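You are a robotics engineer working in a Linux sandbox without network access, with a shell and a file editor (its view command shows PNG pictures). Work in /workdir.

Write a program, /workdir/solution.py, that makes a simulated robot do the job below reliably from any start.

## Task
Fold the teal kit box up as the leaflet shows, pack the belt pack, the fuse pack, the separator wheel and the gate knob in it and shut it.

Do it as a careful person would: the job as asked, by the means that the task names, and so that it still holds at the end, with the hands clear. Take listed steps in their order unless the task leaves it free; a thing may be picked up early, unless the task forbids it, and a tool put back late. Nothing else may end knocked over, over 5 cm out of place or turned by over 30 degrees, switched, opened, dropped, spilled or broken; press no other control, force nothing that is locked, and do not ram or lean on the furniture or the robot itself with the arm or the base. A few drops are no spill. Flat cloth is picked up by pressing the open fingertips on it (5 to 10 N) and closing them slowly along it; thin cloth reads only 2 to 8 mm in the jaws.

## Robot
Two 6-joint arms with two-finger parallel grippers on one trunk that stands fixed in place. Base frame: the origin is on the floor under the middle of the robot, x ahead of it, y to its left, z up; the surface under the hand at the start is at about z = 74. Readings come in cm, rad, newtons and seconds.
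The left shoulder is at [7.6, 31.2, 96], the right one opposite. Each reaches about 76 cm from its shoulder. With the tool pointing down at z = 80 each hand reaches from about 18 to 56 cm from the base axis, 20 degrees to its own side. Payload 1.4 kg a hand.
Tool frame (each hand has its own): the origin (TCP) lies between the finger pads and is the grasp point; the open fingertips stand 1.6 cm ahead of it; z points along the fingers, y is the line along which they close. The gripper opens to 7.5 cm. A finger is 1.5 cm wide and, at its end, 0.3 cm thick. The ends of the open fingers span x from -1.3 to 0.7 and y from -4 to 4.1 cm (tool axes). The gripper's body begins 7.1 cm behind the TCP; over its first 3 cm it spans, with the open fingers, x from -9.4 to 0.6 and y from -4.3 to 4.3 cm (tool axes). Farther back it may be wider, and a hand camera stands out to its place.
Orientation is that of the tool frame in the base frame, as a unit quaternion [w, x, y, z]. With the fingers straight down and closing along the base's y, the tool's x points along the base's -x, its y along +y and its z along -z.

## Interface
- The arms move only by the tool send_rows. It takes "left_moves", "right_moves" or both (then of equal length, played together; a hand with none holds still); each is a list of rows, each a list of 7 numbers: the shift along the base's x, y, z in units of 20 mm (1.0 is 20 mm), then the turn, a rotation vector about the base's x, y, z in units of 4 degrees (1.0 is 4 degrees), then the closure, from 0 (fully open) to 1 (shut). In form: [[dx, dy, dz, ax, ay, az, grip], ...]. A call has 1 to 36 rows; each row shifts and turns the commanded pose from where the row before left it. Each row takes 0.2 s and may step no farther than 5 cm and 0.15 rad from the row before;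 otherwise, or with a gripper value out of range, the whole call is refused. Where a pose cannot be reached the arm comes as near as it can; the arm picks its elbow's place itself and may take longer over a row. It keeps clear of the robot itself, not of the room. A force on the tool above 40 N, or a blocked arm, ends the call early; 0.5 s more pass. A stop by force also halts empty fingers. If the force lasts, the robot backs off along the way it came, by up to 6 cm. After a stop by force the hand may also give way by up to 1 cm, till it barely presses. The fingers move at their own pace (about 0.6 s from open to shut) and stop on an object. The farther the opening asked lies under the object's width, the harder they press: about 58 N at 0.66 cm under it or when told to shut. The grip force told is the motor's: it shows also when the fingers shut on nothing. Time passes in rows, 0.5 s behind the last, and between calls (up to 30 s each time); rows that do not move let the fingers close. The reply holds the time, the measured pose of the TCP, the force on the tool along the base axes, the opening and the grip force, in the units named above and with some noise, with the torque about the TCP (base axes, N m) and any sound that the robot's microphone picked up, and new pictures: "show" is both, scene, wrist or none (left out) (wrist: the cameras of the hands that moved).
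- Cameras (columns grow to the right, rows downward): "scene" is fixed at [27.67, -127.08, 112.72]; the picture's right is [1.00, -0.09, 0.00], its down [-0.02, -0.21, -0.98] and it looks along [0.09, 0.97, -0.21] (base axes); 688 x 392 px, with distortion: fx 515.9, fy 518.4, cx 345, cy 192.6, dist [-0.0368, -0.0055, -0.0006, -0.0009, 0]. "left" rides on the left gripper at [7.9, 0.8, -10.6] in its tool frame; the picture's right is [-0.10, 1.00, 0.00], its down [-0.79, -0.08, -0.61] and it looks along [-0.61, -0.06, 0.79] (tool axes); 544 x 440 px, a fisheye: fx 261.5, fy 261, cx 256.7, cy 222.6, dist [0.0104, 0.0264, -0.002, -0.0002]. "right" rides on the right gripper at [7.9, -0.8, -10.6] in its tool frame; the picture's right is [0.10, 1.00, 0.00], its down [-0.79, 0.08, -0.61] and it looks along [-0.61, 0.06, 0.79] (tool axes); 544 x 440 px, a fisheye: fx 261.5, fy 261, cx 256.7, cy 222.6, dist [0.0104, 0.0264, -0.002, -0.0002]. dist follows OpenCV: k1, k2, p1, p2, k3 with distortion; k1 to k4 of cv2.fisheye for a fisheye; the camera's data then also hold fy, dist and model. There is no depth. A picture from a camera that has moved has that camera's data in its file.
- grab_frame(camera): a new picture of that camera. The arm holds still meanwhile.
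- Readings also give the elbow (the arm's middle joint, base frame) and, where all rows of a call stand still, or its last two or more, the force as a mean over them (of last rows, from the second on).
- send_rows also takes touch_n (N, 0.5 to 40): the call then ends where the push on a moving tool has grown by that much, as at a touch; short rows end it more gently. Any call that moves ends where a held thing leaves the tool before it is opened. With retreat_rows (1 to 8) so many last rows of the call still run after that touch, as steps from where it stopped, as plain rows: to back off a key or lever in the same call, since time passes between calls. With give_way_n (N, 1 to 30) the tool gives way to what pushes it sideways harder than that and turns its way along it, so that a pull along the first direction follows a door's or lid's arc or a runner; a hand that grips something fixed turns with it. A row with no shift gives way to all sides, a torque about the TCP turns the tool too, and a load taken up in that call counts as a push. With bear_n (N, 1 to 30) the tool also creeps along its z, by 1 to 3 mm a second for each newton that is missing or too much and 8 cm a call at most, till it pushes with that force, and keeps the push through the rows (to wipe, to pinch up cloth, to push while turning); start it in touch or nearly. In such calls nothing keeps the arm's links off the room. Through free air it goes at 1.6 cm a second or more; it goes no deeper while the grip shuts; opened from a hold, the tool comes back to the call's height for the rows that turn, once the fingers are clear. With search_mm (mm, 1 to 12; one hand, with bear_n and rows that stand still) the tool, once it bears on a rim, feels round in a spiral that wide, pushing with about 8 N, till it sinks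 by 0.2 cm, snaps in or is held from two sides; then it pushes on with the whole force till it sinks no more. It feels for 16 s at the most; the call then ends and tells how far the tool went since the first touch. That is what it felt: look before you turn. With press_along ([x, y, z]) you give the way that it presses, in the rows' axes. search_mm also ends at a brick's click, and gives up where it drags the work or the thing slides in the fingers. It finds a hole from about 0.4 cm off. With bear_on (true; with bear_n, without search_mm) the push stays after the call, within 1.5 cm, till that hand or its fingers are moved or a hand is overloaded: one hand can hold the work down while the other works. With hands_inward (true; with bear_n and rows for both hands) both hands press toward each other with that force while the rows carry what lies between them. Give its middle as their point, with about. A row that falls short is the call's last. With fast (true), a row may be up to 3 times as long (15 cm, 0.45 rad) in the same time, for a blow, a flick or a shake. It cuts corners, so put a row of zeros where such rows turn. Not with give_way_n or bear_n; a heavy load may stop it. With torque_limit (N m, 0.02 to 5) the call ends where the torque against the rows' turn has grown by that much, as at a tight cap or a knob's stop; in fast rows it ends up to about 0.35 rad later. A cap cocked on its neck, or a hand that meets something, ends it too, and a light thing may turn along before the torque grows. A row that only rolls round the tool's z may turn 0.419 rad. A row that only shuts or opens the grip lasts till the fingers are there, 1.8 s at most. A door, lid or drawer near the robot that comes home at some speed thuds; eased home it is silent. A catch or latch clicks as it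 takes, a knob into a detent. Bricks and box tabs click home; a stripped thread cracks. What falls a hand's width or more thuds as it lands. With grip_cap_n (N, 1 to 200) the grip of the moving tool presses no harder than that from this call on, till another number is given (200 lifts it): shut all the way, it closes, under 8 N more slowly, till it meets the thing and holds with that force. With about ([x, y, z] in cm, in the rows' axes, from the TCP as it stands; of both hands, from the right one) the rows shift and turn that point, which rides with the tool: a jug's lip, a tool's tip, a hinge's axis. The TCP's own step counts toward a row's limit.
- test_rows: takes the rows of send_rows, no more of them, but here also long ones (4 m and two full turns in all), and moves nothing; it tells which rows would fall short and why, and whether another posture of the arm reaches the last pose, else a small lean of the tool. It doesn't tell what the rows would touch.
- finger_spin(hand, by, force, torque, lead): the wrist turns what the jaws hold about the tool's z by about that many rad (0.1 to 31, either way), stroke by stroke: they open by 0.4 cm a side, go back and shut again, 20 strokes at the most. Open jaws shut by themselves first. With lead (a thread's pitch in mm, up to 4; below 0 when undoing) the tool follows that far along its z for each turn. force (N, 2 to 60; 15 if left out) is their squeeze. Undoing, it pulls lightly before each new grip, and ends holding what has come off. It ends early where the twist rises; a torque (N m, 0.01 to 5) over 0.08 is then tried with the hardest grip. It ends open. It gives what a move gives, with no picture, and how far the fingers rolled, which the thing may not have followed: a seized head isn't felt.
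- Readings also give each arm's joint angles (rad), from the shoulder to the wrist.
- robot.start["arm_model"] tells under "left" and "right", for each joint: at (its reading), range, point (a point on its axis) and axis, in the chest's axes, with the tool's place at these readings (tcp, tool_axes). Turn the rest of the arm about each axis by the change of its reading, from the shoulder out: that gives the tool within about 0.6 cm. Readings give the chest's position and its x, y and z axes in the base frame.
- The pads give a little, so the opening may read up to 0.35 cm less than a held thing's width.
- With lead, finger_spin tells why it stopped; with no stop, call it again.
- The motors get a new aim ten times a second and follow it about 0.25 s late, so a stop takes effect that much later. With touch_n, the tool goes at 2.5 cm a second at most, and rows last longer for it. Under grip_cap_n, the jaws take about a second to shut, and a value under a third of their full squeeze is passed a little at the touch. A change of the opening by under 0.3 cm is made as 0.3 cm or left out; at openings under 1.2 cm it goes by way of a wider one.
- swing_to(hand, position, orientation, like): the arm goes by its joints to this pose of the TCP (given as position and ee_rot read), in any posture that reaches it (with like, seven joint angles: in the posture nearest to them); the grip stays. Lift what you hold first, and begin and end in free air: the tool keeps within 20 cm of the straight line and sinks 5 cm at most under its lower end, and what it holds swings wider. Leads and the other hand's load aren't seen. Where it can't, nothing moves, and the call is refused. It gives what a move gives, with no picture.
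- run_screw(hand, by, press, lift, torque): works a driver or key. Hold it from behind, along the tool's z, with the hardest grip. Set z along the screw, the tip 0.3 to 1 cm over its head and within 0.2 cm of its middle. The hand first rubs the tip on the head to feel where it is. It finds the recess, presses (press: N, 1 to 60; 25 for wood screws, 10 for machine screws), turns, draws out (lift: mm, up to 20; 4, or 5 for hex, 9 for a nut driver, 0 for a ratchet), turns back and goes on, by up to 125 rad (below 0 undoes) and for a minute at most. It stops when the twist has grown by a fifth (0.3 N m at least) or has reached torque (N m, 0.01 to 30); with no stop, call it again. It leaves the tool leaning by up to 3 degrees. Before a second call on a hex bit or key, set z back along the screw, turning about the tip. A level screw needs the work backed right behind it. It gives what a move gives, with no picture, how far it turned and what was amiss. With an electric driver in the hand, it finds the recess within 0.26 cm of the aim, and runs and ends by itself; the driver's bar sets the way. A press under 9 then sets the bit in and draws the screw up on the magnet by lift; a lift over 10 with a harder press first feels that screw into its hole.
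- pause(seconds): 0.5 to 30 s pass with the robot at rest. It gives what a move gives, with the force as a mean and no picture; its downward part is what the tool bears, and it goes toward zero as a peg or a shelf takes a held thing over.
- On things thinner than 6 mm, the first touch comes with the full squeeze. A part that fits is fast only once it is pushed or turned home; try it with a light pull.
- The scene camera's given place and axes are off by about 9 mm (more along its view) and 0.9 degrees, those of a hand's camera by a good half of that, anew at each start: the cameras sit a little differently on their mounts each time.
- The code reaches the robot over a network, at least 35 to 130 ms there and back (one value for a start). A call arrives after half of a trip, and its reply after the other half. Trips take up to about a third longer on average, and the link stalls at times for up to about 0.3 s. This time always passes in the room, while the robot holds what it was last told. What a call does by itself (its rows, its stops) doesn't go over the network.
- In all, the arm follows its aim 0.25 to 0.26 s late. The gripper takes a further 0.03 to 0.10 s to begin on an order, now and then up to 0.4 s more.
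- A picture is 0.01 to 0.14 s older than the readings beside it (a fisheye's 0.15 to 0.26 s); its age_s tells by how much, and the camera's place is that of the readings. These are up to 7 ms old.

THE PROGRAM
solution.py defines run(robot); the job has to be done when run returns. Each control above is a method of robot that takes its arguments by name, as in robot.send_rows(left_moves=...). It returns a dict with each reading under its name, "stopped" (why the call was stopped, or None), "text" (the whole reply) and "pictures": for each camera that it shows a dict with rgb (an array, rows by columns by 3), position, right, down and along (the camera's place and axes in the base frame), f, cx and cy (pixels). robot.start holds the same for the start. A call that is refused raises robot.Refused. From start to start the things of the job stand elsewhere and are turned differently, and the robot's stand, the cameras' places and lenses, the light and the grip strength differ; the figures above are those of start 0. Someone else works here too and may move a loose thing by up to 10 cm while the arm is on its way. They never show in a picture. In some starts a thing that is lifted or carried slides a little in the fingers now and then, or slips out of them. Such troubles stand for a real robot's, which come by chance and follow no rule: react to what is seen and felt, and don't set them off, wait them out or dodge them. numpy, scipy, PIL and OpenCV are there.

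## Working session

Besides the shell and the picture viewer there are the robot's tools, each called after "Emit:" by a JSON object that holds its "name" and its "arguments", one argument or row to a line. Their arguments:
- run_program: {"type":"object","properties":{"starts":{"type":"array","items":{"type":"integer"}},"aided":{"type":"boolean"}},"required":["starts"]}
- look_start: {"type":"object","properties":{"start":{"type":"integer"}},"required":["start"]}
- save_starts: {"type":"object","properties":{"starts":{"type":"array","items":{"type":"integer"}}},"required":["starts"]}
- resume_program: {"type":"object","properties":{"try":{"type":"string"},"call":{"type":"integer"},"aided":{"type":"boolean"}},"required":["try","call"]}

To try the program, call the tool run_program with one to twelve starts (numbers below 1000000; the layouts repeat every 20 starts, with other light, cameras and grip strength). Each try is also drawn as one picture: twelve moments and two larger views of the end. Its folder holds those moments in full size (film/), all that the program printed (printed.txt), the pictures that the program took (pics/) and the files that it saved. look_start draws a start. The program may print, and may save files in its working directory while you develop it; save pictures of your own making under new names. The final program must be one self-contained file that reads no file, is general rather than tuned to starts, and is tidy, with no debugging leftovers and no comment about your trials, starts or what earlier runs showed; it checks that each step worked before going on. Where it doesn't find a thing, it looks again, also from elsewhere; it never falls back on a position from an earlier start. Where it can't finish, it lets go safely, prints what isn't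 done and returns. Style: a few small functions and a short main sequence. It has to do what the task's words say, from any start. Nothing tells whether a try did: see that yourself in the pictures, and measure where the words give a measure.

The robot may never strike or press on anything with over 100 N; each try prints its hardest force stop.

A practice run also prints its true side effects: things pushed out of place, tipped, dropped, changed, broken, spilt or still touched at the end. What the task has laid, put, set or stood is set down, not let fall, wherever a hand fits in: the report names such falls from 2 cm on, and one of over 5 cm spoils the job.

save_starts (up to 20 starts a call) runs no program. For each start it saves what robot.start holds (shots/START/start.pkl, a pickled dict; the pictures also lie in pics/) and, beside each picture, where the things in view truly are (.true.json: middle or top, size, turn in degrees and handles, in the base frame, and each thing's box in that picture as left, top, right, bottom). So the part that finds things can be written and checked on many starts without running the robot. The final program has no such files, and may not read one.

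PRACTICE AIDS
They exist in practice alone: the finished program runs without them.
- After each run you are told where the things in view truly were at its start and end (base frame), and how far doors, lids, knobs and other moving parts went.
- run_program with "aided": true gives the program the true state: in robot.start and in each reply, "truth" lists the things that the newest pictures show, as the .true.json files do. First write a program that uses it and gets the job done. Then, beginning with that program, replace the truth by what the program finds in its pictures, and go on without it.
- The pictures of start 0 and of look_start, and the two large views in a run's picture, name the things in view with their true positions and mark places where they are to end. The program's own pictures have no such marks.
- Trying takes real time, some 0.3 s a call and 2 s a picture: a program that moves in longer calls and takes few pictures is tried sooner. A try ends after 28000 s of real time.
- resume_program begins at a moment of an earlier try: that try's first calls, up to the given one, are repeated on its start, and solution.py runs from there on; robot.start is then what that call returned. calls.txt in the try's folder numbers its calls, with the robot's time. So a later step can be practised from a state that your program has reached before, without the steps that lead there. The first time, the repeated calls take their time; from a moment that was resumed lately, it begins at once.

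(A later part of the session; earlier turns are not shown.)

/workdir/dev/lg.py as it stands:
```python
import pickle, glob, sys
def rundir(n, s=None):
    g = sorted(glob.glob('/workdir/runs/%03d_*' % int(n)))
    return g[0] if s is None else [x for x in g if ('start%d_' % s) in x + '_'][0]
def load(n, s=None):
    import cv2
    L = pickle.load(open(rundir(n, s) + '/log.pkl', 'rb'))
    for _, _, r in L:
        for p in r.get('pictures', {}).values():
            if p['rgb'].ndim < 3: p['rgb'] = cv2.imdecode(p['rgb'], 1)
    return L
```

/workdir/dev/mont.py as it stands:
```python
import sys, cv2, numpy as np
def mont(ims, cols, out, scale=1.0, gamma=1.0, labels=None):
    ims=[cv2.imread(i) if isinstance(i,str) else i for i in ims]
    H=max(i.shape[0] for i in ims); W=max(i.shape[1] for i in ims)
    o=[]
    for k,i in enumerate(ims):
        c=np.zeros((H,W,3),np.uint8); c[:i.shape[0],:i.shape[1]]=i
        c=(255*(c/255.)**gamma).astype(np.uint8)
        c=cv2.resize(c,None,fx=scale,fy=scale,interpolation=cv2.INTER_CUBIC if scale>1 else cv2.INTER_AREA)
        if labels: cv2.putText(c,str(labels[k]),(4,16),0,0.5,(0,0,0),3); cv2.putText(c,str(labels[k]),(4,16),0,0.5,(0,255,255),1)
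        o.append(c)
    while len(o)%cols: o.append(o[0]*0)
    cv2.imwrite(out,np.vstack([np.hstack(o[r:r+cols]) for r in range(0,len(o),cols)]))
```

```bash
cd /workdir/dev && cat dbg.py dry.py mk.py final.py pr.sh dall.sh t44.py; cat v1/p7_lid.py
```

```text
# ---- development helpers
import pickle, time
np.set_printoptions(precision=2, suppress=True, linewidth=170)
TRUE_NAMES = {"front wall": "front", "wall top": "rim", "inner wall": "inner", "back wall": "back", "lid": "lid", "lid flap": "flap",
              "left side": "near side", "right side": "far side", "left lid wing": "near wing", "right lid wing": "far wing",
              "left front ear": "near front ear", "right front ear": "far front ear", "left back ear": "near back ear", "right back ear": "far back ear"}

def true_angles(truth):
    return {TRUE_NAMES[t["name"][13:]]: t["now"] for t in truth or [] if t["name"][13:] in TRUE_NAMES and "now" in t}

def true_box(truth):
    for t in truth or []:
        if t["name"] == "teal kit box":
            return t["centre"], t["yaw"], t.get("tilt")

def overlay(belief, view, x=None, scale=1):
    im = cv2.resize(view.picture["rgb"][..., ::-1], None, fx=scale, fy=scale, interpolation=cv2.INTER_CUBIC)
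    x = belief.x if x is None else x
    poses = panel_poses(belief.angles(x)); stack = np.array(list(poses.values()))[EDGE_PANEL]
    pts = np.einsum("nij,nj->ni", stack[:, :3, :3], EDGE_POINTS) + stack[:, :3, 3]
    C = inv(belief.camera(view, x)) @ belief.box(x)
    vis = first_hit(poses, inv(C)[:3, 3], pts) > 0.99
    for p, cut in zip(project(view.picture, apply(C, pts[vis])), EDGE_CUT[vis]):
        cv2.circle(im, tuple(np.int32((p + .5) * scale - .5)), 1, (0, 0, 255) if cut else (255, 0, 255), -1)
    return im

class Logged:
    """Records every call for offline study."""
    def __init__(self, robot):
        self._r, self.start, self.Refused = robot, robot.start, robot.Refused
        self.log = [("start", {}, robot.start)]
        self.angles, self.boxtrue, self.n = true_angles(robot.start.get("truth")), true_box(robot.start.get("truth")), 0
        self.marks = {}; self.n0 = 0; self.shown = {}; self.told = {}; self.skip = set()
    def __getattr__(self, name):
        def call(**kw):
            r = getattr(self._r, name)(**kw)
            self.n += 1
            self.log.append((name, kw, r))
            if r.get("pictures"):
                self.fresh = true_angles(r.get("truth")); self.angles.update(self.fresh); self.boxtrue = true_box(r.get("truth")) or self.boxtrue
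            odd = [x for x in r.get("text", "").split("\n") if x and not x.startswith(("left_", "right_", "time_s", "chest", "left joints", "right joints", "taken", "stops so far"))]
            if odd or r.get("stopped"): print("   !", self.n + self.n0, [x[:150].replace("out of reach, approached as far as the arm can", "") for x in odd] or r.get("stopped"))
            return r
        return call

def vec(v, n=1): return '(' + ' '.join('%g' % (round(float(x), n) + 0) for x in v) + ')'

def note(rig, tag, hands=HANDS, cam=None, side=0, gap=7.5):
    R = rig.robot
    s = "%3d %-10s" % (R.n + getattr(R, "n0", 0), tag)
    for h in hands:
        P = TIP + [0, side * (rig.now[h + "_grip_width"] / 2 + .15), 0]
        aim, tip = apply(inv(rig.box) @ rig.goal[h], P), apply(inv(rig.box) @ rig.pose(h), P)
        s += " %s %s off %s F %s" % (h[0], vec(tip), vec(tip - aim), vec(rig.box[:3, :3].T @ rig.now[h + "_force"], 0))
    if cam:
        for c in cam.split() if R.start.get('truth') or STATE else (): R.grab_frame(camera=c)
        s += " | " + " ".join("%s=%.0f" % ("".join(w[:2] for w in k.split()), v) for k, v in R.angles.items() if abs(v - R.told.get(k, 0)) > 2.5) + " " + str(R.boxtrue and vec([*R.boxtrue[0][:2], R.boxtrue[1], R.boxtrue[2] or 0]))
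        R.told.update({k: v for k, v in R.angles.items() if abs(v - R.told.get(k, 0)) > 2.5})
    print(s)

def short(k): return "".join(w[:2] for w in k.split())

def compare(rig, tag):
    R = rig.robot; B = rig.belief; A = B.angles()
    show = [k for k in CREASES if abs(R.angles.get(k, 0) - A[k]) > 2.5 or abs(A[k] - R.shown.get(k, 0)) > 3]
    R.shown.update({k: A[k] for k in show})
    print("%3d %-8s t %.0f box %s true %s |" % (R.n + R.n0, tag, rig.now["time_s"], vec(B.place), R.boxtrue and vec([*R.boxtrue[0][:2], R.boxtrue[1]])),
          " ".join("%s %.0f/%.0f" % (short(k), R.angles.get(k, 0), A[k]) for k in show), "|", *SEEN[-3:])
    SEEN.clear()

def note_things(rig, bench, seen):
    T = {t["name"]: t for t in rig.robot.log[-1][2].get("truth") or []}
    print("%3d things" % (rig.robot.n + rig.robot.n0), *["%s d%.1f (%.1f %.1f %.0f) %s" % (n[:4], d, x, y, a, vec(np.array([x, y]) - T[n]["centre"][:2]) if n in T else "") for d, n, x, y, a in seen])

def mark(rig, bench, name):
    """Remembers the state for resume_program."""
    R = rig.robot; bench = R.bench = bench or R.bench
    n = R.n + R.n0
    R.marks[name] = pickle.loads(pickle.dumps(dict(n=n, x=rig.belief.x, cov=rig.belief.cov, loose=rig.belief.loose, aim=rig.aim, grip=rig.grip, goal=rig.goal, push=rig.push, clicks=rig.clicks,
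                         skip=R.skip, angles=R.angles, model={"arm_model": R.model["arm_model"], "chest position": R.model["chest position"]}, bench=bench.__dict__)))
    print("@", name, n)

def restore(rig, state):
    rig.belief.x, rig.belief.cov, rig.belief.loose = state["x"], state["cov"], state["loose"]
    rig.aim, rig.grip, rig.goal, rig.push, rig.clicks = (state[k] for k in ("aim", "grip", "goal", "push", "clicks"))
    bench = Bench.__new__(Bench); bench.__dict__.update(state["bench"])
    return bench

_print = print
def print(*a, **k):
    _print(*a, **k, file=_out, flush=True) if QUIET else _print(*a, **k)
    if QUIET and str(a[0]).startswith(("Again", "FAILED", "DONE")): _print(*a, **k)
QUIET = False

def run(robot):
    import base64, zlib, traceback
    global QUIET, _out; QUIET = True; _out = open("out.txt", "w")
    R = Logged(robot)
    R.model = robot.start
    state = STATE and pickle.loads(zlib.decompress(base64.b64decode(STATE)))
    if state:
        R.model = state["model"]; R.start = dict(robot.start, **R.model); R.n0 = state["n"]; R.angles = dict(state["angles"]); R.skip = state.get("skip", set())
    rig = Rig(R)
    try:
        bench = restore(rig, state) if state else survey(rig)
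        if not state: compare(rig, "survey"); mark(rig, bench, "survey")
        R.bench = bench
        main(rig, bench)
        print("DONE")
    except Exception as why:
        print("FAILED", [f"{f.name}:{f.lineno}" for f in traceback.extract_tb(why.__traceback__)], repr(why))
    finally:
        for _, _, r in R.log:
            for p in r.get("pictures", {}).values(): p["rgb"] = cv2.imencode(".png", p["rgb"])[1] if p["rgb"].ndim == 3 else p["rgb"]
        pickle.dump(R.log, open("log.pkl", "wb")); pickle.dump(R.marks, open("marks.pkl", "wb"))

SEEN = []
#!/usr/bin/env python3
"""dry.py starts... [-v] [-dx=1]: plays the job on ideal arms and prints tight clearances."""
import sys, traceback
exec(compile(open("/workdir/dev/lib.py").read(),"lib","exec"))
OPT=dict(a[1:].split('=') for a in sys.argv[1:] if '=' in a)
class DryRobot:
    def __init__(s): s.start=dict(S2); s.angles={}; s.n=0; s.n0=0; s.boxtrue=None; s.skip=set()
    def pause(s,seconds): return dict(s.rig.now,text='')
    def swing_to(s,**k): return s.rig.now
    def grab_frame(s,camera): pass
SHOWN=set()
class DryRig(Rig):
    verbose="-v" in sys.argv
    def look(s,*a,**k): pass
    def view(s,h): return None
    def set(s,h,pose,push,grip):
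        q,_=s.belief.arms[h].solve(pose,read_joints(s.now,h)); s.now=dict(s.now)
        s.now[h+"_joint angles"]=np.insert(np.radians(q),2,0); s.now[h+"_position"]=pose[:3,3]
        s.now[h+"_ee_rot"]=np.roll(Rotation.from_matrix(pose[:3,:3]).as_quat(),1); s.now[h+"_force"]=-2*push; s.now[h+"_grip_width"]=max(7.5*(1-grip),s.holding)
        return q
    def send(s,rows,**o):
        w=dict(apart=(99,),plate=(99,),lim=(99,),low=(99,),card=(99,),elbow=(999,),leaf=(99,),step=(99,))
        n=len(next(iter(rows.values())))
        for i in range(n):
            for h in rows:
                d=between(s.aim[h],rows[h][i][0]); w["step"]=min(w["step"],(round(min(5-np.linalg.norm(d[:3]),8.59-np.linalg.norm(d[3:])),1),i,h))
                s.aim[h],s.goal[h],s.push[h],s.grip[h]=rows[h][i]; s.set(h,*rows[h][i][1:])
            if i%2 and i<n-1: continue
            for kind,poses in (("pose",s.goal),("aim",s.aim)):
                Q={h:s.belief.arms[h].solve(poses[h],read_joints(s.now,h))[0] for h in HANDS}
                S={h:spheres(h,poses[h],s.now[h+"_grip_width"],Q[h]) for h in HANDS}
                d,a,b=gap_between(S["left"],S["right"]); w["apart"]=min(w["apart"],(round(d,1),i,kind,int(a),int(b)))
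                for h in rows:
                    w["plate"]=min(w["plate"],(round(plate_gap(S[h]),1),i,kind,h))
                    m=np.abs(Q[h][:,None]-ARMS[h].limits); w["lim"]=min(w["lim"],(round(m.min()),i,h,int(m.min(1).argmin())))
                    w["elbow"]=min(w["elbow"],(round(Q[h][2]),i,h))
                    if kind=="pose":
                        body=np.r_[S[h][:len(TOOLS)],S[h][-22:]]
                        w["low"]=min(w["low"],(round((body[:,2]-body[:,3]).min()-TABLE,1),i,h))
                        d,name=card_gap(S[h] if s.free else body,s.box,s.belief.angles()); w["card"]=min(w["card"],(round(d,1),i,h,name))
                        w["leaf"]=min(w["leaf"],(round(gap_between(S[h],s.leaf)[0],1),i,h))
        bad={k:tuple(float(x) if isinstance(x,np.floating) else x for x in v) for k,v in w.items() if v[0]<dict(apart=4.5,plate=1.8,lim=5,low=2.5,card=1,elbow=38,leaf=1.5,step=0.3)[k] or s.verbose}
        if bad:
            st=">".join(f"{f.name}:{LINE(f.lineno)}" for f in traceback.extract_stack() if f.filename=="<string>" and f.name not in("move","go","play","<genexpr>","<module>","job","fold","fold_lid","repeat","work","fold_up","lock_front"))
            key=(s.tag,st,tuple((k,round(v[0]/(3 if k in('lim','elbow') else .7))) for k,v in bad.items()))
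            if key not in SHOWN: print(" ",s.tag,st,"rows",n,bad)
            SHOWN.add(key)
        s.robot.n+=1
        return 0
    def move(s,paths,speed=10,**k):
        s.free=speed>=8
        if k.get("grip_cap_n")==35 and s.tag in THINGS: s.holding=THINGS[s.tag][0][1]
        if k.get("grip_cap_n") in (30,50): s.holding=0.3
        if k.get("grip_cap_n")==200:
            if s.holding>1: s.true[s.tag]=np.r_[apply(s.box,(*THINGS[s.tag][1],0))[:2],0]
            s.holding=0
        return Rig.move(s,paths,speed,**k)
ENDS=np.cumsum([open(f).read().count('\n') for f in sorted(glob.glob('p[0-8]_*.py'))])
def LINE(n): return n-np.r_[0,ENDS][np.searchsorted(ENDS,n)]
def note(*a,**k): pass
def compare(rig,tag): pass
def mark(*a): pass
def glance(rig,bench,hand,name):
    if "slide" == traceback.extract_stack()[-2].name: rig.true[name]=bench.places[name].copy(); print("   slid",name,"to",rig.true[name][:2].round())
    bench.places[name]=rig.true[name].copy(); return True
def setang(rig,**k):
    for c,a in k.items():
        rig.belief.expect(c,a,2)
        for ear in hanging_on([c])[1:] if 'side' in c else (): rig.belief.expect(ear,-15,2)
def after(f,effect):
    def g(rig,*a):
        rig.tag=a[0] if a else f.__name__; r=f(rig,*a); effect(rig,*a); return r
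    g.__name__=f.__name__; return g
OUT={"flap":55,"far wing":98,"near wing":98}
fold_side,fold_ear=(after(f,lambda rig,c,_:setang(rig,**{c:OUT.get(c,90)})) for f in (fold_side,fold_ear))
fold_aloft=after(fold_aloft,lambda rig,c,_:setang(rig,back=43+float(OPT.get('db',0)),lid=13))
roll_front=after(roll_front,lambda rig:None); seat_tabs=after(seat_tabs,lambda rig:setattr(rig,'clicks',2))
Flap.bend=(lambda f:lambda s,rig,a:(f(s,rig,a),setang(rig,**{rig.tag:OUT.get(rig.tag,90)})))(Flap.bend)
raise_front=(lambda f:lambda rig:(f(rig),setang(rig,front=90,rim=90,inner=90)))(raise_front)
push_lid=(lambda f:lambda rig,b,l:(f(rig,b,l),setang(rig,**(dict(back=42,lid=20) if b<90 else dict(back=90,lid=66))))[0])(push_lid)
tuck_flap=after(tuck_flap,lambda rig:setang(rig,back=90,lid=90,flap=90))
pack=(lambda f:lambda rig,bench,name:(setattr(rig,'tag',name),f(rig,bench,name)))(pack)
bring_box=(lambda f:lambda rig,bench,x,y,a=0:(f(rig,bench,x,y,a),rig.belief.x.__setitem__(BOX_PART,(x+float(OPT.get('dx',0)),y+float(OPT.get('dy',0)),a+float(OPT.get('da',0))))))(bring_box)
Belief.measure=Belief.see=lambda *a,**k:True
D=pickle.load(open('bench53.pkl','rb'))
for st in [int(a) for a in sys.argv[1:] if a[0]!="-"]:
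    print("start",st); T=truth(st); R=DryRobot(); rig=R.rig=DryRig(R); rig.tag="start"; rig.holding=0
    rig.belief.x[BOX_PART]=*T['teal kit box']['centre'][:2],T['teal kit box']['yaw']
    bench=Bench.__new__(Bench)
    if st in D: bench.__dict__.update(D[st][2]); bench.near=42 if bench.near==40 else bench.near
    else: bench.top=(GRID[...,0]>17)&(abs(GRID[...,1]+3)<56)&~((GRID[...,0]>60)&(abs(GRID[...,1]+4)<16)); bench.far,bench.near=37,42
    bench.places={k:np.r_[T[k]['centre'][:2],T[k]['yaw']] for k in THINGS}; rig.true={k:v.copy() for k,v in bench.places.items()}
    foot=[(GRID[i,j,0],GRID[i,j,1]) for j in range(35,95) for i in [np.argmax((GRID[:,0,0]>45)&~bench.top[:,j])] if i and GRID[i,j,0]<77]
    x0=min(p[0] for p in foot); rig.leaf=np.array([(x+.6*h,y,TABLE+.8*h,0) for x,y in foot if x<x0+9 for h in range(0,28,2)])
    for h in HANDS:
        pose=station(h,*BOX_VIEWS[-1]); rig.goal[h]=rig.aim[h]=pose
        rig.now=dict(rig.now); rig.now[h+"_joint angles"]=np.insert(np.radians(margin(h,pose)[1]),2,0); rig.set(h,pose,np.zeros(3),0)
    rig.park(*HANDS)
    try:
        if "-things" in sys.argv:
            bring_box(rig,bench,bench.far,-11.5); rig.belief.x[BOX_PART]=38,-4,0
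            setang(rig,**{c:OUT.get(c,90) for c in CREASES}); setang(rig,back=48,lid=8)
            for name in THINGS: pack(rig,bench,name)
        elif "-lid" in sys.argv:
            bring_box(rig,bench,bench.far,-11.5); rig.belief.x[BOX_PART]=bench.far,-9,0
            setang(rig,**{c:90 for c in CREASES if c not in hanging_on(["back"])}); setang(rig,**{c:90 for c in EARS}); rig.clicks=2; print("-----"); fold_up(rig,bench)
        else: job(rig,bench)
    except Failed as e: print("  FAILED",rig.tag,[f"{f.name}:{LINE(f.lineno)}" for f in traceback.extract_tb(e.__traceback__)][2:],e)
    print("  calls",R.n)
#!/usr/bin/env python3
"""mk.py experiment.py [run mark]"""
import sys, glob, pickle, os, re
os.chdir('/workdir/dev')
from lg import rundir
src=''.join(open(f).read() for f in sorted(glob.glob('p[0-8]_*.py')))+open('dbg.py').read()+'\n\n'+open(sys.argv[1]).read()
state=None
if len(sys.argv)>2:
    a=sys.argv[2].split(':'); d=rundir(a[0], int(a[1]) if len(a)>1 else None)
    state=pickle.load(open(d+'/marks.pkl','rb'))[sys.argv[3]]; print('resume',os.path.basename(d),state['n'])
import base64,zlib
src+='\nSTATE = '+repr(state and base64.b64encode(zlib.compress(pickle.dumps(state))).decode())+'\n'
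compile(src,'solution.py','exec')
open('/workdir/solution.py','w').write(src)
#!/usr/bin/env python3
"""Builds the tidy solution.py."""
import glob, os, re, subprocess
os.chdir('/workdir/dev')
HEAD = '''"""Folds the teal kit box, packs the four things in it and shuts it.

The hand cameras' pictures are matched against a model of the box. That gives its place and crease angles, and also
what the arms' readings are off by. Each crease is bent past square so that it springs back to about square, is then
measured, and is worked again if need be.
"""
'''
src = ''.join(open(f).read() for f in sorted(glob.glob('p[0-8]_*.py')))
src = HEAD + ''.join(l for l in src.splitlines(True) if not l.rstrip().endswith('# dbg'))
src = re.sub(r'\n{4,}', '\n\n\n', src)
compile(src, 'solution.py', 'exec')
assert not re.search(r'\b(note|mark|compare|note_things)\(|SEEN\b|dbg|truth|open\(', src)
open('/workdir/solution.py', 'w').write(src)
print(len(src.splitlines()), 'lines')
#!/bin/bash
# pr.sh run start [first last]
f=$(ls -d /workdir/runs/$(printf %03d $1)_start$2 /workdir/runs/$(printf %03d $1)_*start$2 2>/dev/null| head -1)/out.txt
awk -v a=${3:-0} -v b=${4:-99999} '{n=($1=="!")?$2:(($1=="@")?$3:$1); if(n+0>0)k=n+0; if(k>=a&&k<=b)print}' $f | cut -c1-${W:-150}
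(./dry.py 0 1 2 3 4 5 6 7 8 9 "$@" > /tmp/d1.txt 2>&1 &  ./dry.py 10 11 12 13 14 15 16 17 18 19 "$@" > /tmp/d2.txt 2>&1; wait); cat /tmp/d1.txt /tmp/d2.txt | grep -v "calls\|slid " | tr '\n' ' ' | sed 's/start \([0-9]\)/\ns\1/g' | cut -c1-500
exec(open('t40.py').read().split("import sys")[0])
for place in (41,-13,22),(39.5,-13,22),(39.5,-15,22),(39.5,-15,26):
  B=box_at(*place); print(place)
  for back,lid in (36,13),(41,16):
    for ang,d in (0,6),(0,4),(0,0),(20,4),(20,0):
        pose=B@pinched('near wing',back,lid,ang,d); m,q=best('left',pose); S=spheres('left',pose,7.5,q)
        a=S[:-8]; dd=np.linalg.norm(np.c_[np.maximum(a[:,0]-17,0),np.maximum(np.maximum(80-a[:,2],a[:,2]-86),0)],axis=1)-a[:,3]
        print('  ',back,lid,ang,d,"m %.0f"%m,q.round(),"gap %.1f"%dd.min(),dd.argmin()-len(a),a[dd.argmin()].round(1))


# ---------------------------------------------------------------- the lid

LID = ("back", "lid", "flap")
LID_STATES = list(itertools.product((0, 12, 22, 32, 40, 48, 56, 64, 72, 81, 90), range(0, 91, 10)))
RIM_HOLD = hand_at((0, -7.2, 5.7), -35, (0, -35))
BACKSTOP = hand_at((0, 9.6, -CARD), 0, (0, 12))


def on_panel(name, v, off, back, lid, flap=0):
    """Height and place along the box of the point of a panel that is at v in the flat blank and `off` its inside."""
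    return apply(panel_poses({"back": back, "lid": lid, "flap": flap})[name], (0, v, off))[1:]


def behind(back, lid, out=0):
    """The left hand's shut fingers behind the lid: a wedge under its end while it is low, then farther down on it."""
    lean = np.interp(back + lid, (15, 65, 180), (58, 32, 24))
    slope = max(back + lid, 107 - lean)
    v, z = on_panel("lid", 28.96, 0, back, lid) - polar(np.interp(back + lid, (75, 120), (3.5, 8)), slope) + polar(0.4, slope - 90)
    return hand_at((0, v + out, max(z, 1.5)), 0, (-5, lean))


def lift_lid(rig):
    """Pinches the flap and lifts the flat lid by it, so that it stays ajar."""
    def pinch(back, along=2.2):
        lid, flap = max(rig.angle("lid") - back, 0), rig.angle("flap") - 0.45 * back
        return hand_at((0, *on_panel("flap", 28.96 + along, 0, back, lid, flap)), 0, (0, 90 - flap - lid - back))

    enter(rig, "left", pinch(0, 8), 0.5)
    rig.go("left", pinch(0, 6), pinch(0), speed=4)
    rig.go("left", pinch(0), grip=SHUT, grip_cap_n=12)
    note(rig, f"pinched {rig.now['left_grip_width']}", ["left"])  # dbg
    rig.go("left", *map(pinch, (10, 20, 30, 40, 50, 62)), speed=4)
    rig.wait(5)
    rig.go("left", pinch(46), pinch(30), speed=4)
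    rig.go("left", pinch(30), grip=0.5, grip_cap_n=200)
    rig.go("left", pinch(30, 7), speed=5)
    rig.belief.expect("back", 22, 6)
    rig.belief.expect("lid", 0, 4)


def push_lid(rig, back, lid):
    """Pushes the lid from behind, from where it stands to these angles."""
    now = rig.angle("back"), max(rig.angle("lid"), 0)
    start = behind(*now, 5)
    rig.go("left", shift(0, 0, max(0, 10 - apply(start, TIP)[2])) @ start, start, grip=SHUT)
    way = np.linspace(now, (back, max(lid, now[1])), 9)
    rig.go("left", *[behind(*angles) for angles in way], speed=4, push=[0 * Y] + [-1.5 * Y] * 8)
    note(rig, "pushed", ["left"], cam="right")  # dbg


def raise_back(rig):
    """Folds the back wall up; it springs back about half way, with the lid standing on it."""
    hold(rig, "right", RIM_HOLD, 12)
    if rig.angle("back") < 12:
        lift_lid(rig)
    else:
        push_lid(rig, 88, 40)
        rig.wait(5)
        rig.go("left", behind(75, 32), behind(62, 26), behind(45, 18, 2), behind(45, 18, 9), speed=6)
    rig.park("left", "right")


def jaws(upper, lower, up=0):
    """The right hand's pose and closure with its fingers' ends at two points (v, z) of the box's middle plane."""
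    v, z = np.subtract(upper, lower)
    gap = min(np.hypot(v, z) - 0.3, 7.5)
    return finger_at((0, *upper), 0, (0, -np.degrees(np.arctan2(z, v))), 1, gap) @ shift(0, 0, -up), closure(gap)


def corner(lid, flap, on_lid, on_flap, ahead):
    """Points on the outside of the lid and of its flap, so far from the crease between them."""
    return (on_panel("lid", 28.96 - on_lid, -0.25, 90, lid) + (ahead, 0),
            on_panel("flap", 28.96 + on_flap, -0.3, 90, lid, flap) + (ahead, 0))


def tuck_flap(rig):
    """Brings the lid down, bends its flap in behind the front wall and presses it home."""
    hold(rig, "right", RIM_HOLD, 12)
    push_lid(rig, 90, 48)
    rig.go("right", shift(0, -3, 1.5) @ RIM_HOLD, hand_at((0, -15, 10), 0, (0, -25)), speed=6)
    rig.go("left", behind(90, 55), behind(90, 66), speed=3, push=-Z)
    note(rig, "down", ["left"], cam="right")  # dbg
    first = corner(65, rig.angle("flap") + 8, 2.6, 2.3, -0.5)
    rig.go("right", hand_at((0, -14, 16), 0, (0, -25)), jaws(*first, up=4)[0], grip=jaws(*first)[1], speed=6)
    rig.go("right", jaws(*first)[0], speed=3)
    note(rig, "touch", ["right"], cam="right left", side=1)  # dbg
    rig.go("left", shift(0, 2, 2.5) @ behind(90, 64), *[shift(0, v, z) @ BACKSTOP for v, z in ((2, 10), (0.7, 2), (0, 0.8))], speed=6)
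    rig.press("left", BACKSTOP, 12)
    note(rig, "corner", cam="right left")  # dbg
    ahead = rig.tip("left")[1] - 9.1
    upper, lower = corner(64, 116, 3.5, 2.7, ahead)
    for push in 2, 3, 4, 5:
        rig.play("right", [(*jaws(upper, lower), push * Y)], 2)
        note(rig, "in", ["right"], cam="right left", side=1)  # dbg
        if rig.tip("right", 1)[1] > upper[0] - 0.3:
            break
    upper, lower = corner(81, 106, 3.3, 2.3, ahead)
    rig.play("right", [(*jaws(*corner(74, 114, 3.5, 2.5, ahead)), push * Y - Z), (*jaws(upper, lower), (push - 1) * Y - Z)], 2)
    note(rig, "tucked", ["right"], cam="right left scene", side=1)  # dbg
    home = (ahead - 3.8, 5.6), (ahead - 11.4, 4)
    rig.play("right", [(*jaws(upper, (ahead + v, 6.4)), -Z) for v in (-7.4, -8.4, -9.6, -10.8)] + [(*jaws(*home), -3 * Z)], 2)
    note(rig, "home", ["right"], cam="right left", side=1)  # dbg
    rig.go("right", jaws(*home, 7)[0], speed=3)
    rig.go("left", *[shift(0, v, z) @ BACKSTOP for v, z in ((0, 0.5), (3, 2), (5, 12))], speed=4)
    rig.park("left", "right")


def inspect_lid(rig):
    inspect(rig, "right", (2, -8), LID, [(90, 90, 90)] + [(*state, rig.angle("flap")) for state in LID_STATES], 22)


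def work_lid(rig, bench, how, done, failure):
    def work(_):
        if rig.angle("back") < 12:
            bring_box(rig, bench, 38, -4)
        how(rig)

    repeat(rig, done, work, lambda: inspect_lid(rig), failure)
```

```bash
cd /workdir/dev && ls ../runs | tail -15; cat ../runs/077*/out.txt | cut -c1-220; cat lib.py t40.py; python3 t44.py
```

```text
075_start52
075_start58
075_start61
075_start69
076_start100
076_start102
076_start104
076_start105
076_start106
076_start107
076_start113
076_start114
076_start115
076_start116
077_start43
385 wall 0.88  r (-1 -7.8 4.1) off (-0.2 0 -0.1) F (2 0 1)
390 hauled   t 651 box (38.9 -3.4 0.4) true (40.1 -3.7 0) | fr 90/89 ri 87/90 in 92/90 nesi 89/85 nefrea 90/90 nebaea 88/90 fasi 89/91 fafrea 90/90 fabaea 89/85 | 253/333 289/335
405 down       l (0 34.6 -0.2) off (0 0.1 0.2) F (3 0 15)
410 slid -1    l (-0.1 33.4 -0.1) off (-0.1 -0.2 0.3) F (-1 6 7)
412 edge       l (-0.1 33.1 0.7) off (-0.1 -0.4 -0.2) F (0 10 -3)
414 lifted     l (0 31.4 3.7) off (0 -0.2 0.1) F (0 9 2)
419 pinched 0.24 l (0 29.9 2.1) off (0 0 0.1) F (-6 -1 2) | nefrea=90 fr=90 nesi=89 ri=87 in=92 nebaea=88 fafrea=90 fl=65 fabaea=89 fasi=89 (40.1 -3.7 0 0)
429 bent       l (0 -0.4 20) off (0 0.2 0.3) F (-5 7 -1) | li=37 fl=-52 (40.1 -3.5 0 0)
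436 released   l (0.1 25.3 23.1) off (0.1 0 -0.2) F (-6 -1 -1) | li=18 fl=-10 (40.1 -3.5 0 0)
443 seen     t 758 box (38.6 -3.2 0.4) true (40.1 -3.5 0) | ri 87/90 ba 39/36 li 17/20 fl -10/-7 fasi 89/92 fabaea 89/89 | 189/201 183/206 244/314
@ back 444
449 wall 0.88  r (-0.9 -7.7 4.3) off (-0.1 0.1 0.1) F (-1 -1 0)
454 hauled   t 782 box (41.6 -13.6 22.8) true (43 -13.6 23) | ri 86/90 in 93/90 fl -10/-12 nesi 89/89 | 280/338 245/286
466 astride    l (12.4 19 12.9) off (-0.2 0.1 0.2) F (0 1 2) | ba=39 (43 -13.6 23 0)
469 pinched 0.2 l (12.6 18.8 12.7) off (0 0 0.1) F (-5 4 0) |  (43 -13.6 23 0)
472 bent       l (5.9 16.1 14.5) off (-0.3 0.4 -0.3) F (2 -5 1) | li=22 fawi=156 fl=-15 (43 -13.4 22 0)
479 released   l (8.5 17.5 20.2) off (0.2 -0.2 -0.4) F (-1 -1 -2) | li=13 fawi=93 (43 -13.4 22 0)
486 seen     t 840 box (41.4 -13 22.3) true (43 -13.4 22) | ri 86/90 in 93/90 ba 39/45 li 13/10 fasi 89/88 fawi 93/93 | 229/230 157/146 207/196
@ far_wing 487
498 astride    l (-12.6 18.8 13) off (0 0.3 0) F (-1 1 3) | ba=42 (43 -13.4 22 0)
501 pinched 0.2 l (-12.7 18.6 13) off (-0.1 0.1 0) F (1 1 1) |  (43 -13.4 22 0)
504 bent       l (-6.1 15.8 14.5) off (0 0.2 -0.3) F (3 -3 2) | li=23 fl=-23 newi=156 (42.9 -13.3 23 0)
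511 released   l (-8.5 18.2 20.2) off (0 -0.2 -0.1) F (0 -2 -3) | li=17 fl=-19 newi=93 (42.9 -13.3 23 0)
518 seen     t 901 box (41.5 -13.3 23.8) true (43.2 -13.7 24) | ri 86/90 in 93/90 ba 42/39 li 17/17 fl -19/-18 newi 93/95 | 186/198 163/149 213/199
@ near_wing 519
524 wall 0.92  r (-0.7 -7.9 4.2) off (0.1 0 0) F (0 0 1)
529 hauled   t 924 box (37.2 -3.6 -0.5) true (38.7 -4 0) | ri 86/90 in 93/90 fasi 89/93 | 228/295 233/331
540 astride    l (-0.3 22.7 17.5) off (-0.3 0.2 -0.3) F (5 2 0) | ba=39 (38.7 -4 0 0)
543 pinched 0.2 l (-0.1 22.6 17.5) off (-0.1 0 -0.2) F (1 0 0) |  (38.7 -4 -1 0)
545 bent       l (-0.1 27.4 7.5) off (-0.1 0.3 0.3) F (-2 5 2) | li=20 fl=101 (38.7 -3.9 0 0)
552 released   l (-0.2 19.5 23.3) off (-0.2 0.1 -0.2) F (6 -2 1) | ba=11 fl=53 (38.8 -3.8 -1 0)
559 seen     t 981 box (37.4 -3.6 -0.8) true (38.8 -3.9 -1) | ri 86/90 in 93/90 ba 11/14 li 16/11 fl 53/50 | 258/283 201/212 312/374
@ flap 560
563 things belt d0.5 (47.5 37.2 173) (-1 0.4)
566 grasp 4.35 l (9 41 0.2) off (0 -0.2 0) F (-3 0 2)
Again: the box is not as expected.
574 set 4.35   l (7.9 40.5 0.2) off (-0.3 -0.2 0.3) F (-4 -1 6)
FAILED ['run:1712', 'job:1582', 'pack:1022', 'inspect_lid:1545', 'inspect:1076'] Failed('the box does not look as it should')
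import glob, os
os.chdir('/workdir/dev')
exec(''.join(open(f).read() for f in sorted(glob.glob('p[0-8]_*.py')))+open('dbg.py').read())
from lg import *
from mont import mont
def start(s): return pickle.load(open(f'/workdir/shots/{s}/start.pkl','rb'))
def truth(s):
    import json
    d={}
    for c in ['scene','left','right']:
        for t in json.load(open(f'/workdir/shots/{s}/pics/000_{c}.true.json'))['things']:
            d[t['name']]=t
    return d
def camera_of(pic): return frame(pic["position"], [pic[a] for a in ("right", "down", "along")])
S2=start(2); ARMS={h:Arm(S2,h) for h in HANDS}
def margin(h,pose):
    a=ARMS[h]; best=-99
    az=np.degrees(np.arctan2(pose[1,3]-a.points[0][1],pose[0,3]-6))*a.axes[0][2]
    yaw=np.degrees(np.arctan2(-pose[1,0],-pose[0,0]))
    q0=np.array([az,40,60,60,90,np.clip((az*a.axes[0][2]-yaw)*-a.axes[5][2],-110,110)])
    q,m=a.solve(pose,q0)
    if m>.05: return -m,q
    return np.abs(q[:,None]-a.limits).min(),q
def belief_at(n,name,s=None):
    M=pickle.load(open(rundir(n,s)+'/marks.pkl','rb'))[name]
    B=Belief(M['model']); B.x=np.array(M['x']); B.cov=np.array(M['cov']); return B
def views_of(L):
    out=[]
    for i,(name,kw,r) in enumerate(L):
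        if 'left_position' in r: now=r
        for h in HANDS:
            if h in r.get('pictures',{}) and name!='start':
                v=View(h,r['pictures'][h],now); v.i=i; v.truth=r.get('truth'); v.now=now; out.append(v)
    return out

# ---- rough shape of an arm, as spheres (offline planning only)
def _toolspheres():
    S=[]
    for x in (-8,-5.5,-3,-0.7):
        for y in (-2.9,0,2.9): S.append((x,y,-8.6,1.7))
    for x in (-6,-2.5):
        for y in (-3.5,0,3.5): S.append((x,y,-11,2))
    S+= [(-4.3,0,-14,3.2),(2.5,0,-10,1.8),(5,0,-10.5,2),(8.3,0,-11,2.8)]
    return np.array(S,float)
TOOLS=_toolspheres()
def spheres(h,pose,gap=7.5,q=None):
    if q is None: m,q=margin(h,pose)
    tool,P,A=ARMS[h].chain(q)
    S=[np.c_[apply(pose,TOOLS[:,:3]),TOOLS[:,3]]]
    F=[(x,s*(gap/2+0.15+0.07*(1.6-z)),z,0.3+0.07*(1.6-z)) for s in (-1,1) for z in (1.3,0,-1.5,-3,-4.5,-6) for x in np.arange(0.3,-1.3-(1.6-z)*0.93,-1.2)]
    F=np.array(F); S.append(np.c_[apply(pose,F[:,:3]),F[:,3]])
    c=P[5]-pose[:3,2]*3.6; out=unit(P[4]-c)
    S.append([[*(c+out*k),3.3] for k in (0,3.5,7)])
    S.append([[*P[3],3.6],[*(P[3]+out*4),3.2]])
    S.append([[*((P[3]+c)/2+out*5.5),3.2]])
    S.append([[*(P[2]+(P[3]-P[2])*t),4.3] for t in np.linspace(0,0.9,8)])
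    S.append([[*(P[1]+(P[2]-P[1])*t),4.5] for t in np.linspace(0,1,8)])
    return np.vstack(S)
def gap_between(a,b):
    d=np.linalg.norm(a[:,None,:3]-b[None,:,:3],axis=-1)-a[:,None,3]-b[None,:,3]
    i,j=np.unravel_index(d.argmin(),d.shape); return d.min(),i,j
def plate_gap(a):
    a=a[:-8]; d=np.c_[np.maximum(a[:,0]-17,0),np.maximum(np.maximum(80-a[:,2],a[:,2]-86),0)]
    return (np.linalg.norm(d,axis=1)-a[:,3]).min()
def check(B,left=None,right=None,gl=0,gr=7.5):
    out=[];S={}
    for h,p,g in (("left",left,gl),("right",right,gr)):
        if p is None: continue
        m,q=margin(h,B@p); S[h]=spheres(h,B@p,g,q)
        out.append("%s lim %.0f elbow %.0f plate %.1f low %.1f"%(h[0],m,q[2],plate_gap(S[h]),(S[h][:len(TOOLS),2]-S[h][:len(TOOLS),3]).min()-TABLE))
    if len(S)==2: out.append("apart %.1f (%d,%d)"%gap_between(S["left"],S["right"]))
    return " | ".join(out)
def card_gap(S, box, angles):
    best=(99,None)
    for name,pose in panel_poses(angles).items():
        p=apply(inv(box@pose),S[:,:3]); c=np.array(PANELS[name][3]); n=unit((np.roll(c,-1,0)-c)[:,::-1]*[1,-1])
        out=np.maximum((p[:,:2]@n.T-(c*n).sum(1)).max(1),0)
        d=(np.hypot(out,p[:,2])-S[:,3]-CARD).min()
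        if d<best[0] and abs((box@pose)[2,2])<0.99: best=(d,name)
    return best
exec(open('lib.py').read())
def wing_pose(s, angle, back, lid, tilt, cam, r=3.0, v=25.3):
    name = "far wing" if s > 0 else "near wing"
    P = panel_poses({"back": back, "lid": lid, name: angle})[name]
    z = np.array([-s*np.sin(np.radians(tilt)), -np.cos(np.radians(tilt)), 0])
    x = cam*np.array([-s*np.cos(np.radians(tilt)), np.sin(np.radians(tilt)), 0])   # cam=1: camera toward the lid's middle / top
    return P @ frame((s*(9.24+r), v, 0), [x, np.cross(z, x), z]) @ shift(-TIP), name
def best(h,pose):
    a=ARMS[h]; out=(-99,None)
    az=np.degrees(np.arctan2(pose[1,3]-a.points[0][1],pose[0,3]-6))*a.axes[0][2]
    for r in (-90,0,90):
        q,m=a.solve(pose,np.array([az,40,60,60,90,r]))
        sc=-m if m>.05 else np.abs(q[:,None]-a.limits).min()
        if sc>out[0]: out=(sc,q)
    return out
import sys
B=box_at(float(sys.argv[1]),float(sys.argv[2]),0)
for s in (1,-1):
  for h in HANDS:
    for cam in (1,-1):
      for back,lid in ((20,5),(43,15),(68,22)):
        for tilt in (0,30,60):
            row=[];ok=0
            for ang in (0,30,60,90,120,140,160):
                pose,name=wing_pose(s,ang,back,lid,tilt,cam)
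                m,q=best(h,B@pose)
                if m>0:
                    S=spheres(h,B@pose,0.3,q); body=np.r_[S[:len(TOOLS)],S[-22:]]
                    g,n=card_gap(body,B,{"back":back,"lid":lid,name:ang})
                    row.append("%3.0f/%4.1f/%2.0f"%(m,g,min(plate_gap(S),(body[:,2]-body[:,3]).min()-TABLE))); ok+=1
                else: row.append("     -     ")
            if ok>=5 and '-     ' not in row[0]: print("far " if s>0 else "near",h[0],cam,back+lid,tilt,*row,sep=' | ')
(41, -13, 22)
   36 13 0 6 m 19 [ 82. -25. 154.  13. 107. -79.] gap 1.6 -71 [17.3  6.5 87.9  0.3]
   36 13 0 4 m 18 [ 80. -19. 155.   6. 106. -81.] gap 0.7 -68 [16.5  5.6 87.2  0.4]
   36 13 0 0 m 19 [ 77.  -6. 154.  -8. 104. -83.] gap -0.6 -59 [14.7  4.1 86.   0.6]
   36 13 20 4 m 28 [ 77. -15. 145.  13. 103. -63.] gap 1.5 -71 [17.7  3.6 87.7  0.3]
   36 13 20 0 m 28 [ 75.  -5. 145.   2. 102. -65.] gap 0.3 -65 [17.1  2.3 86.8  0.5]
   41 16 0 6 m 34 [ 79. -16. 139.  26. 104. -80.] gap 3.9 -71 [18.   4.7 90.1  0.3]
   41 16 0 4 m 33 [ 78. -12. 140.  20. 103. -81.] gap 2.7 -71 [18.7  3.8 88.5  0.3]
   41 16 0 0 m 32 [ 76.  -3. 141.  10. 102. -83.] gap 0.6 -64 [16.9  2.4 87.1  0.5]
   41 16 20 4 m 43 [ 75.  -7. 130.  27. 101. -63.] gap 3.5 -71 [18.4  1.9 89.6  0.3]
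   41 16 20 0 m 41 [ 74.   1. 132.  18. 100. -65.] gap 1.4 -68 [18.3 -0.  87.3  0.4]
(39.5, -13, 22)
   36 13 0 6 m 19 [ 86. -26. 154.  14. 110. -75.] gap 1.5 -71 [15.8  6.5 87.9  0.3]
   36 13 0 4 m 18 [ 84. -20. 155.   7. 108. -77.] gap 0.1 -71 [16.6  5.4 86.4  0.3]
   36 13 0 0 m 18 [ 81.  -7. 155.  -6. 106. -80.] gap -0.6 -59 [13.2  4.1 86.   0.6]
   36 13 20 4 m 28 [ 80. -16. 145.  14. 105. -60.] gap 1.2 -72 [17.   4.4 87.5  0.3]
   36 13 20 0 m 27 [ 78.  -6. 146.   3. 104. -62.] gap -0.4 -68 [16.2  1.4 85.7  0.4]
   41 16 0 6 m 34 [ 83. -17. 139.  27. 106. -77.] gap 3.8 -71 [16.5  4.7 90.1  0.3]
   41 16 0 4 m 32 [ 82. -13. 141.  21. 105. -78.] gap 2.2 -71 [17.2  3.8 88.5  0.3]
   41 16 0 0 m 31 [ 79.  -4. 142.  11. 104. -80.] gap -0.4 -68 [17.   2.2 86.   0.4]
   41 16 20 4 m 42 [ 78.  -7. 131.  28. 103. -61.] gap 3.2 -72 [17.7  2.7 89.5  0.3]
   41 16 20 0 m 41 [ 77.   0. 132.  18. 102. -62.] gap 0.8 -71 [18.1  0.2 86.1  0.3]
(39.5, -15, 22)
   36 13 0 6 m 22 [ 87. -20. 151.  12. 110. -75.] gap 1.5 -71 [15.8  4.5 87.9  0.3]
   36 13 0 4 m 22 [ 85. -14. 151.   5. 109. -77.] gap 0.1 -71 [16.6  3.4 86.4  0.3]
   36 13 0 0 m 23 [ 82.  -2. 150.  -7. 107. -79.] gap -0.6 -59 [13.2  2.1 86.   0.6]
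   36 13 20 4 m 31 [ 81. -11. 142.  13. 106. -59.] gap 1.2 -72 [17.   2.4 87.5  0.3]
   36 13 20 0 m 31 [ 79.  -1. 142.   3. 104. -61.] gap -0.4 -68 [16.2 -0.6 85.7  0.4]
   41 16 0 6 m 37 [ 84. -12. 136.  26. 106. -76.] gap 3.8 -71 [16.5  2.7 90.1  0.3]
   41 16 0 4 m 36 [ 82.  -8. 137.  21. 106. -78.] gap 2.2 -71 [17.2  1.8 88.5  0.3]
   41 16 0 0 m 35 [ 80.   1. 138.  11. 104. -80.] gap -0.4 -68 [17.   0.2 86.   0.4]
   41 16 20 4 m 46 [ 79.  -3. 127.  28. 103. -60.] gap 3.2 -72 [17.7  0.7 89.5  0.3]
   41 16 20 0 m 45 [ 78.   5. 128.  19. 102. -61.] gap 0.8 -71 [18.1 -1.8 86.1  0.3]
(39.5, -15, 26)
   36 13 0 6 m 27 [ 91. -13. 146.  13. 115. -68.] gap 1.5 -71 [14.5  2.8 87.9  0.3]
   36 13 0 4 m 27 [ 89.  -8. 146.   7. 114. -69.] gap 0.1 -71 [15.3  1.7 86.4  0.3]
   36 13 0 0 m 27 [ 86.   2. 146.  -4. 112. -73.] gap -0.6 -59 [12.1  0.2 86.   0.6]
   36 13 20 4 m 36 [ 85.  -6. 137.  15. 110. -52.] gap 1.2 -72 [15.9  0.8 87.5  0.3]
   36 13 20 0 m 36 [ 82.   3. 137.   5. 108. -55.] gap -0.4 -70 [16.9 -0.5 85.4  0.4]
   41 16 0 6 m 42 [ 87.  -6. 131.  27. 110. -70.] gap 3.8 -71 [15.3  1.1 90.1  0.3]
   41 16 0 4 m 41 [ 86.  -3. 132.  22. 109. -71.] gap 2.2 -71 [16.1  0.2 88.5  0.3]
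   41 16 0 0 m 40 [ 83.   5. 133.  13. 108. -73.] gap -0.4 -68 [16.  -1.5 86.   0.4]
   41 16 20 4 m 51 [ 82.   2. 122.  29. 106. -54.] gap 3.2 -72 [16.7 -0.9 89.5  0.3]
   41 16 20 0 m 50 [ 80.   8. 123.  21. 105. -55.] gap -0.1 -71 [17.2 -3.3 86.1  0.3]
```

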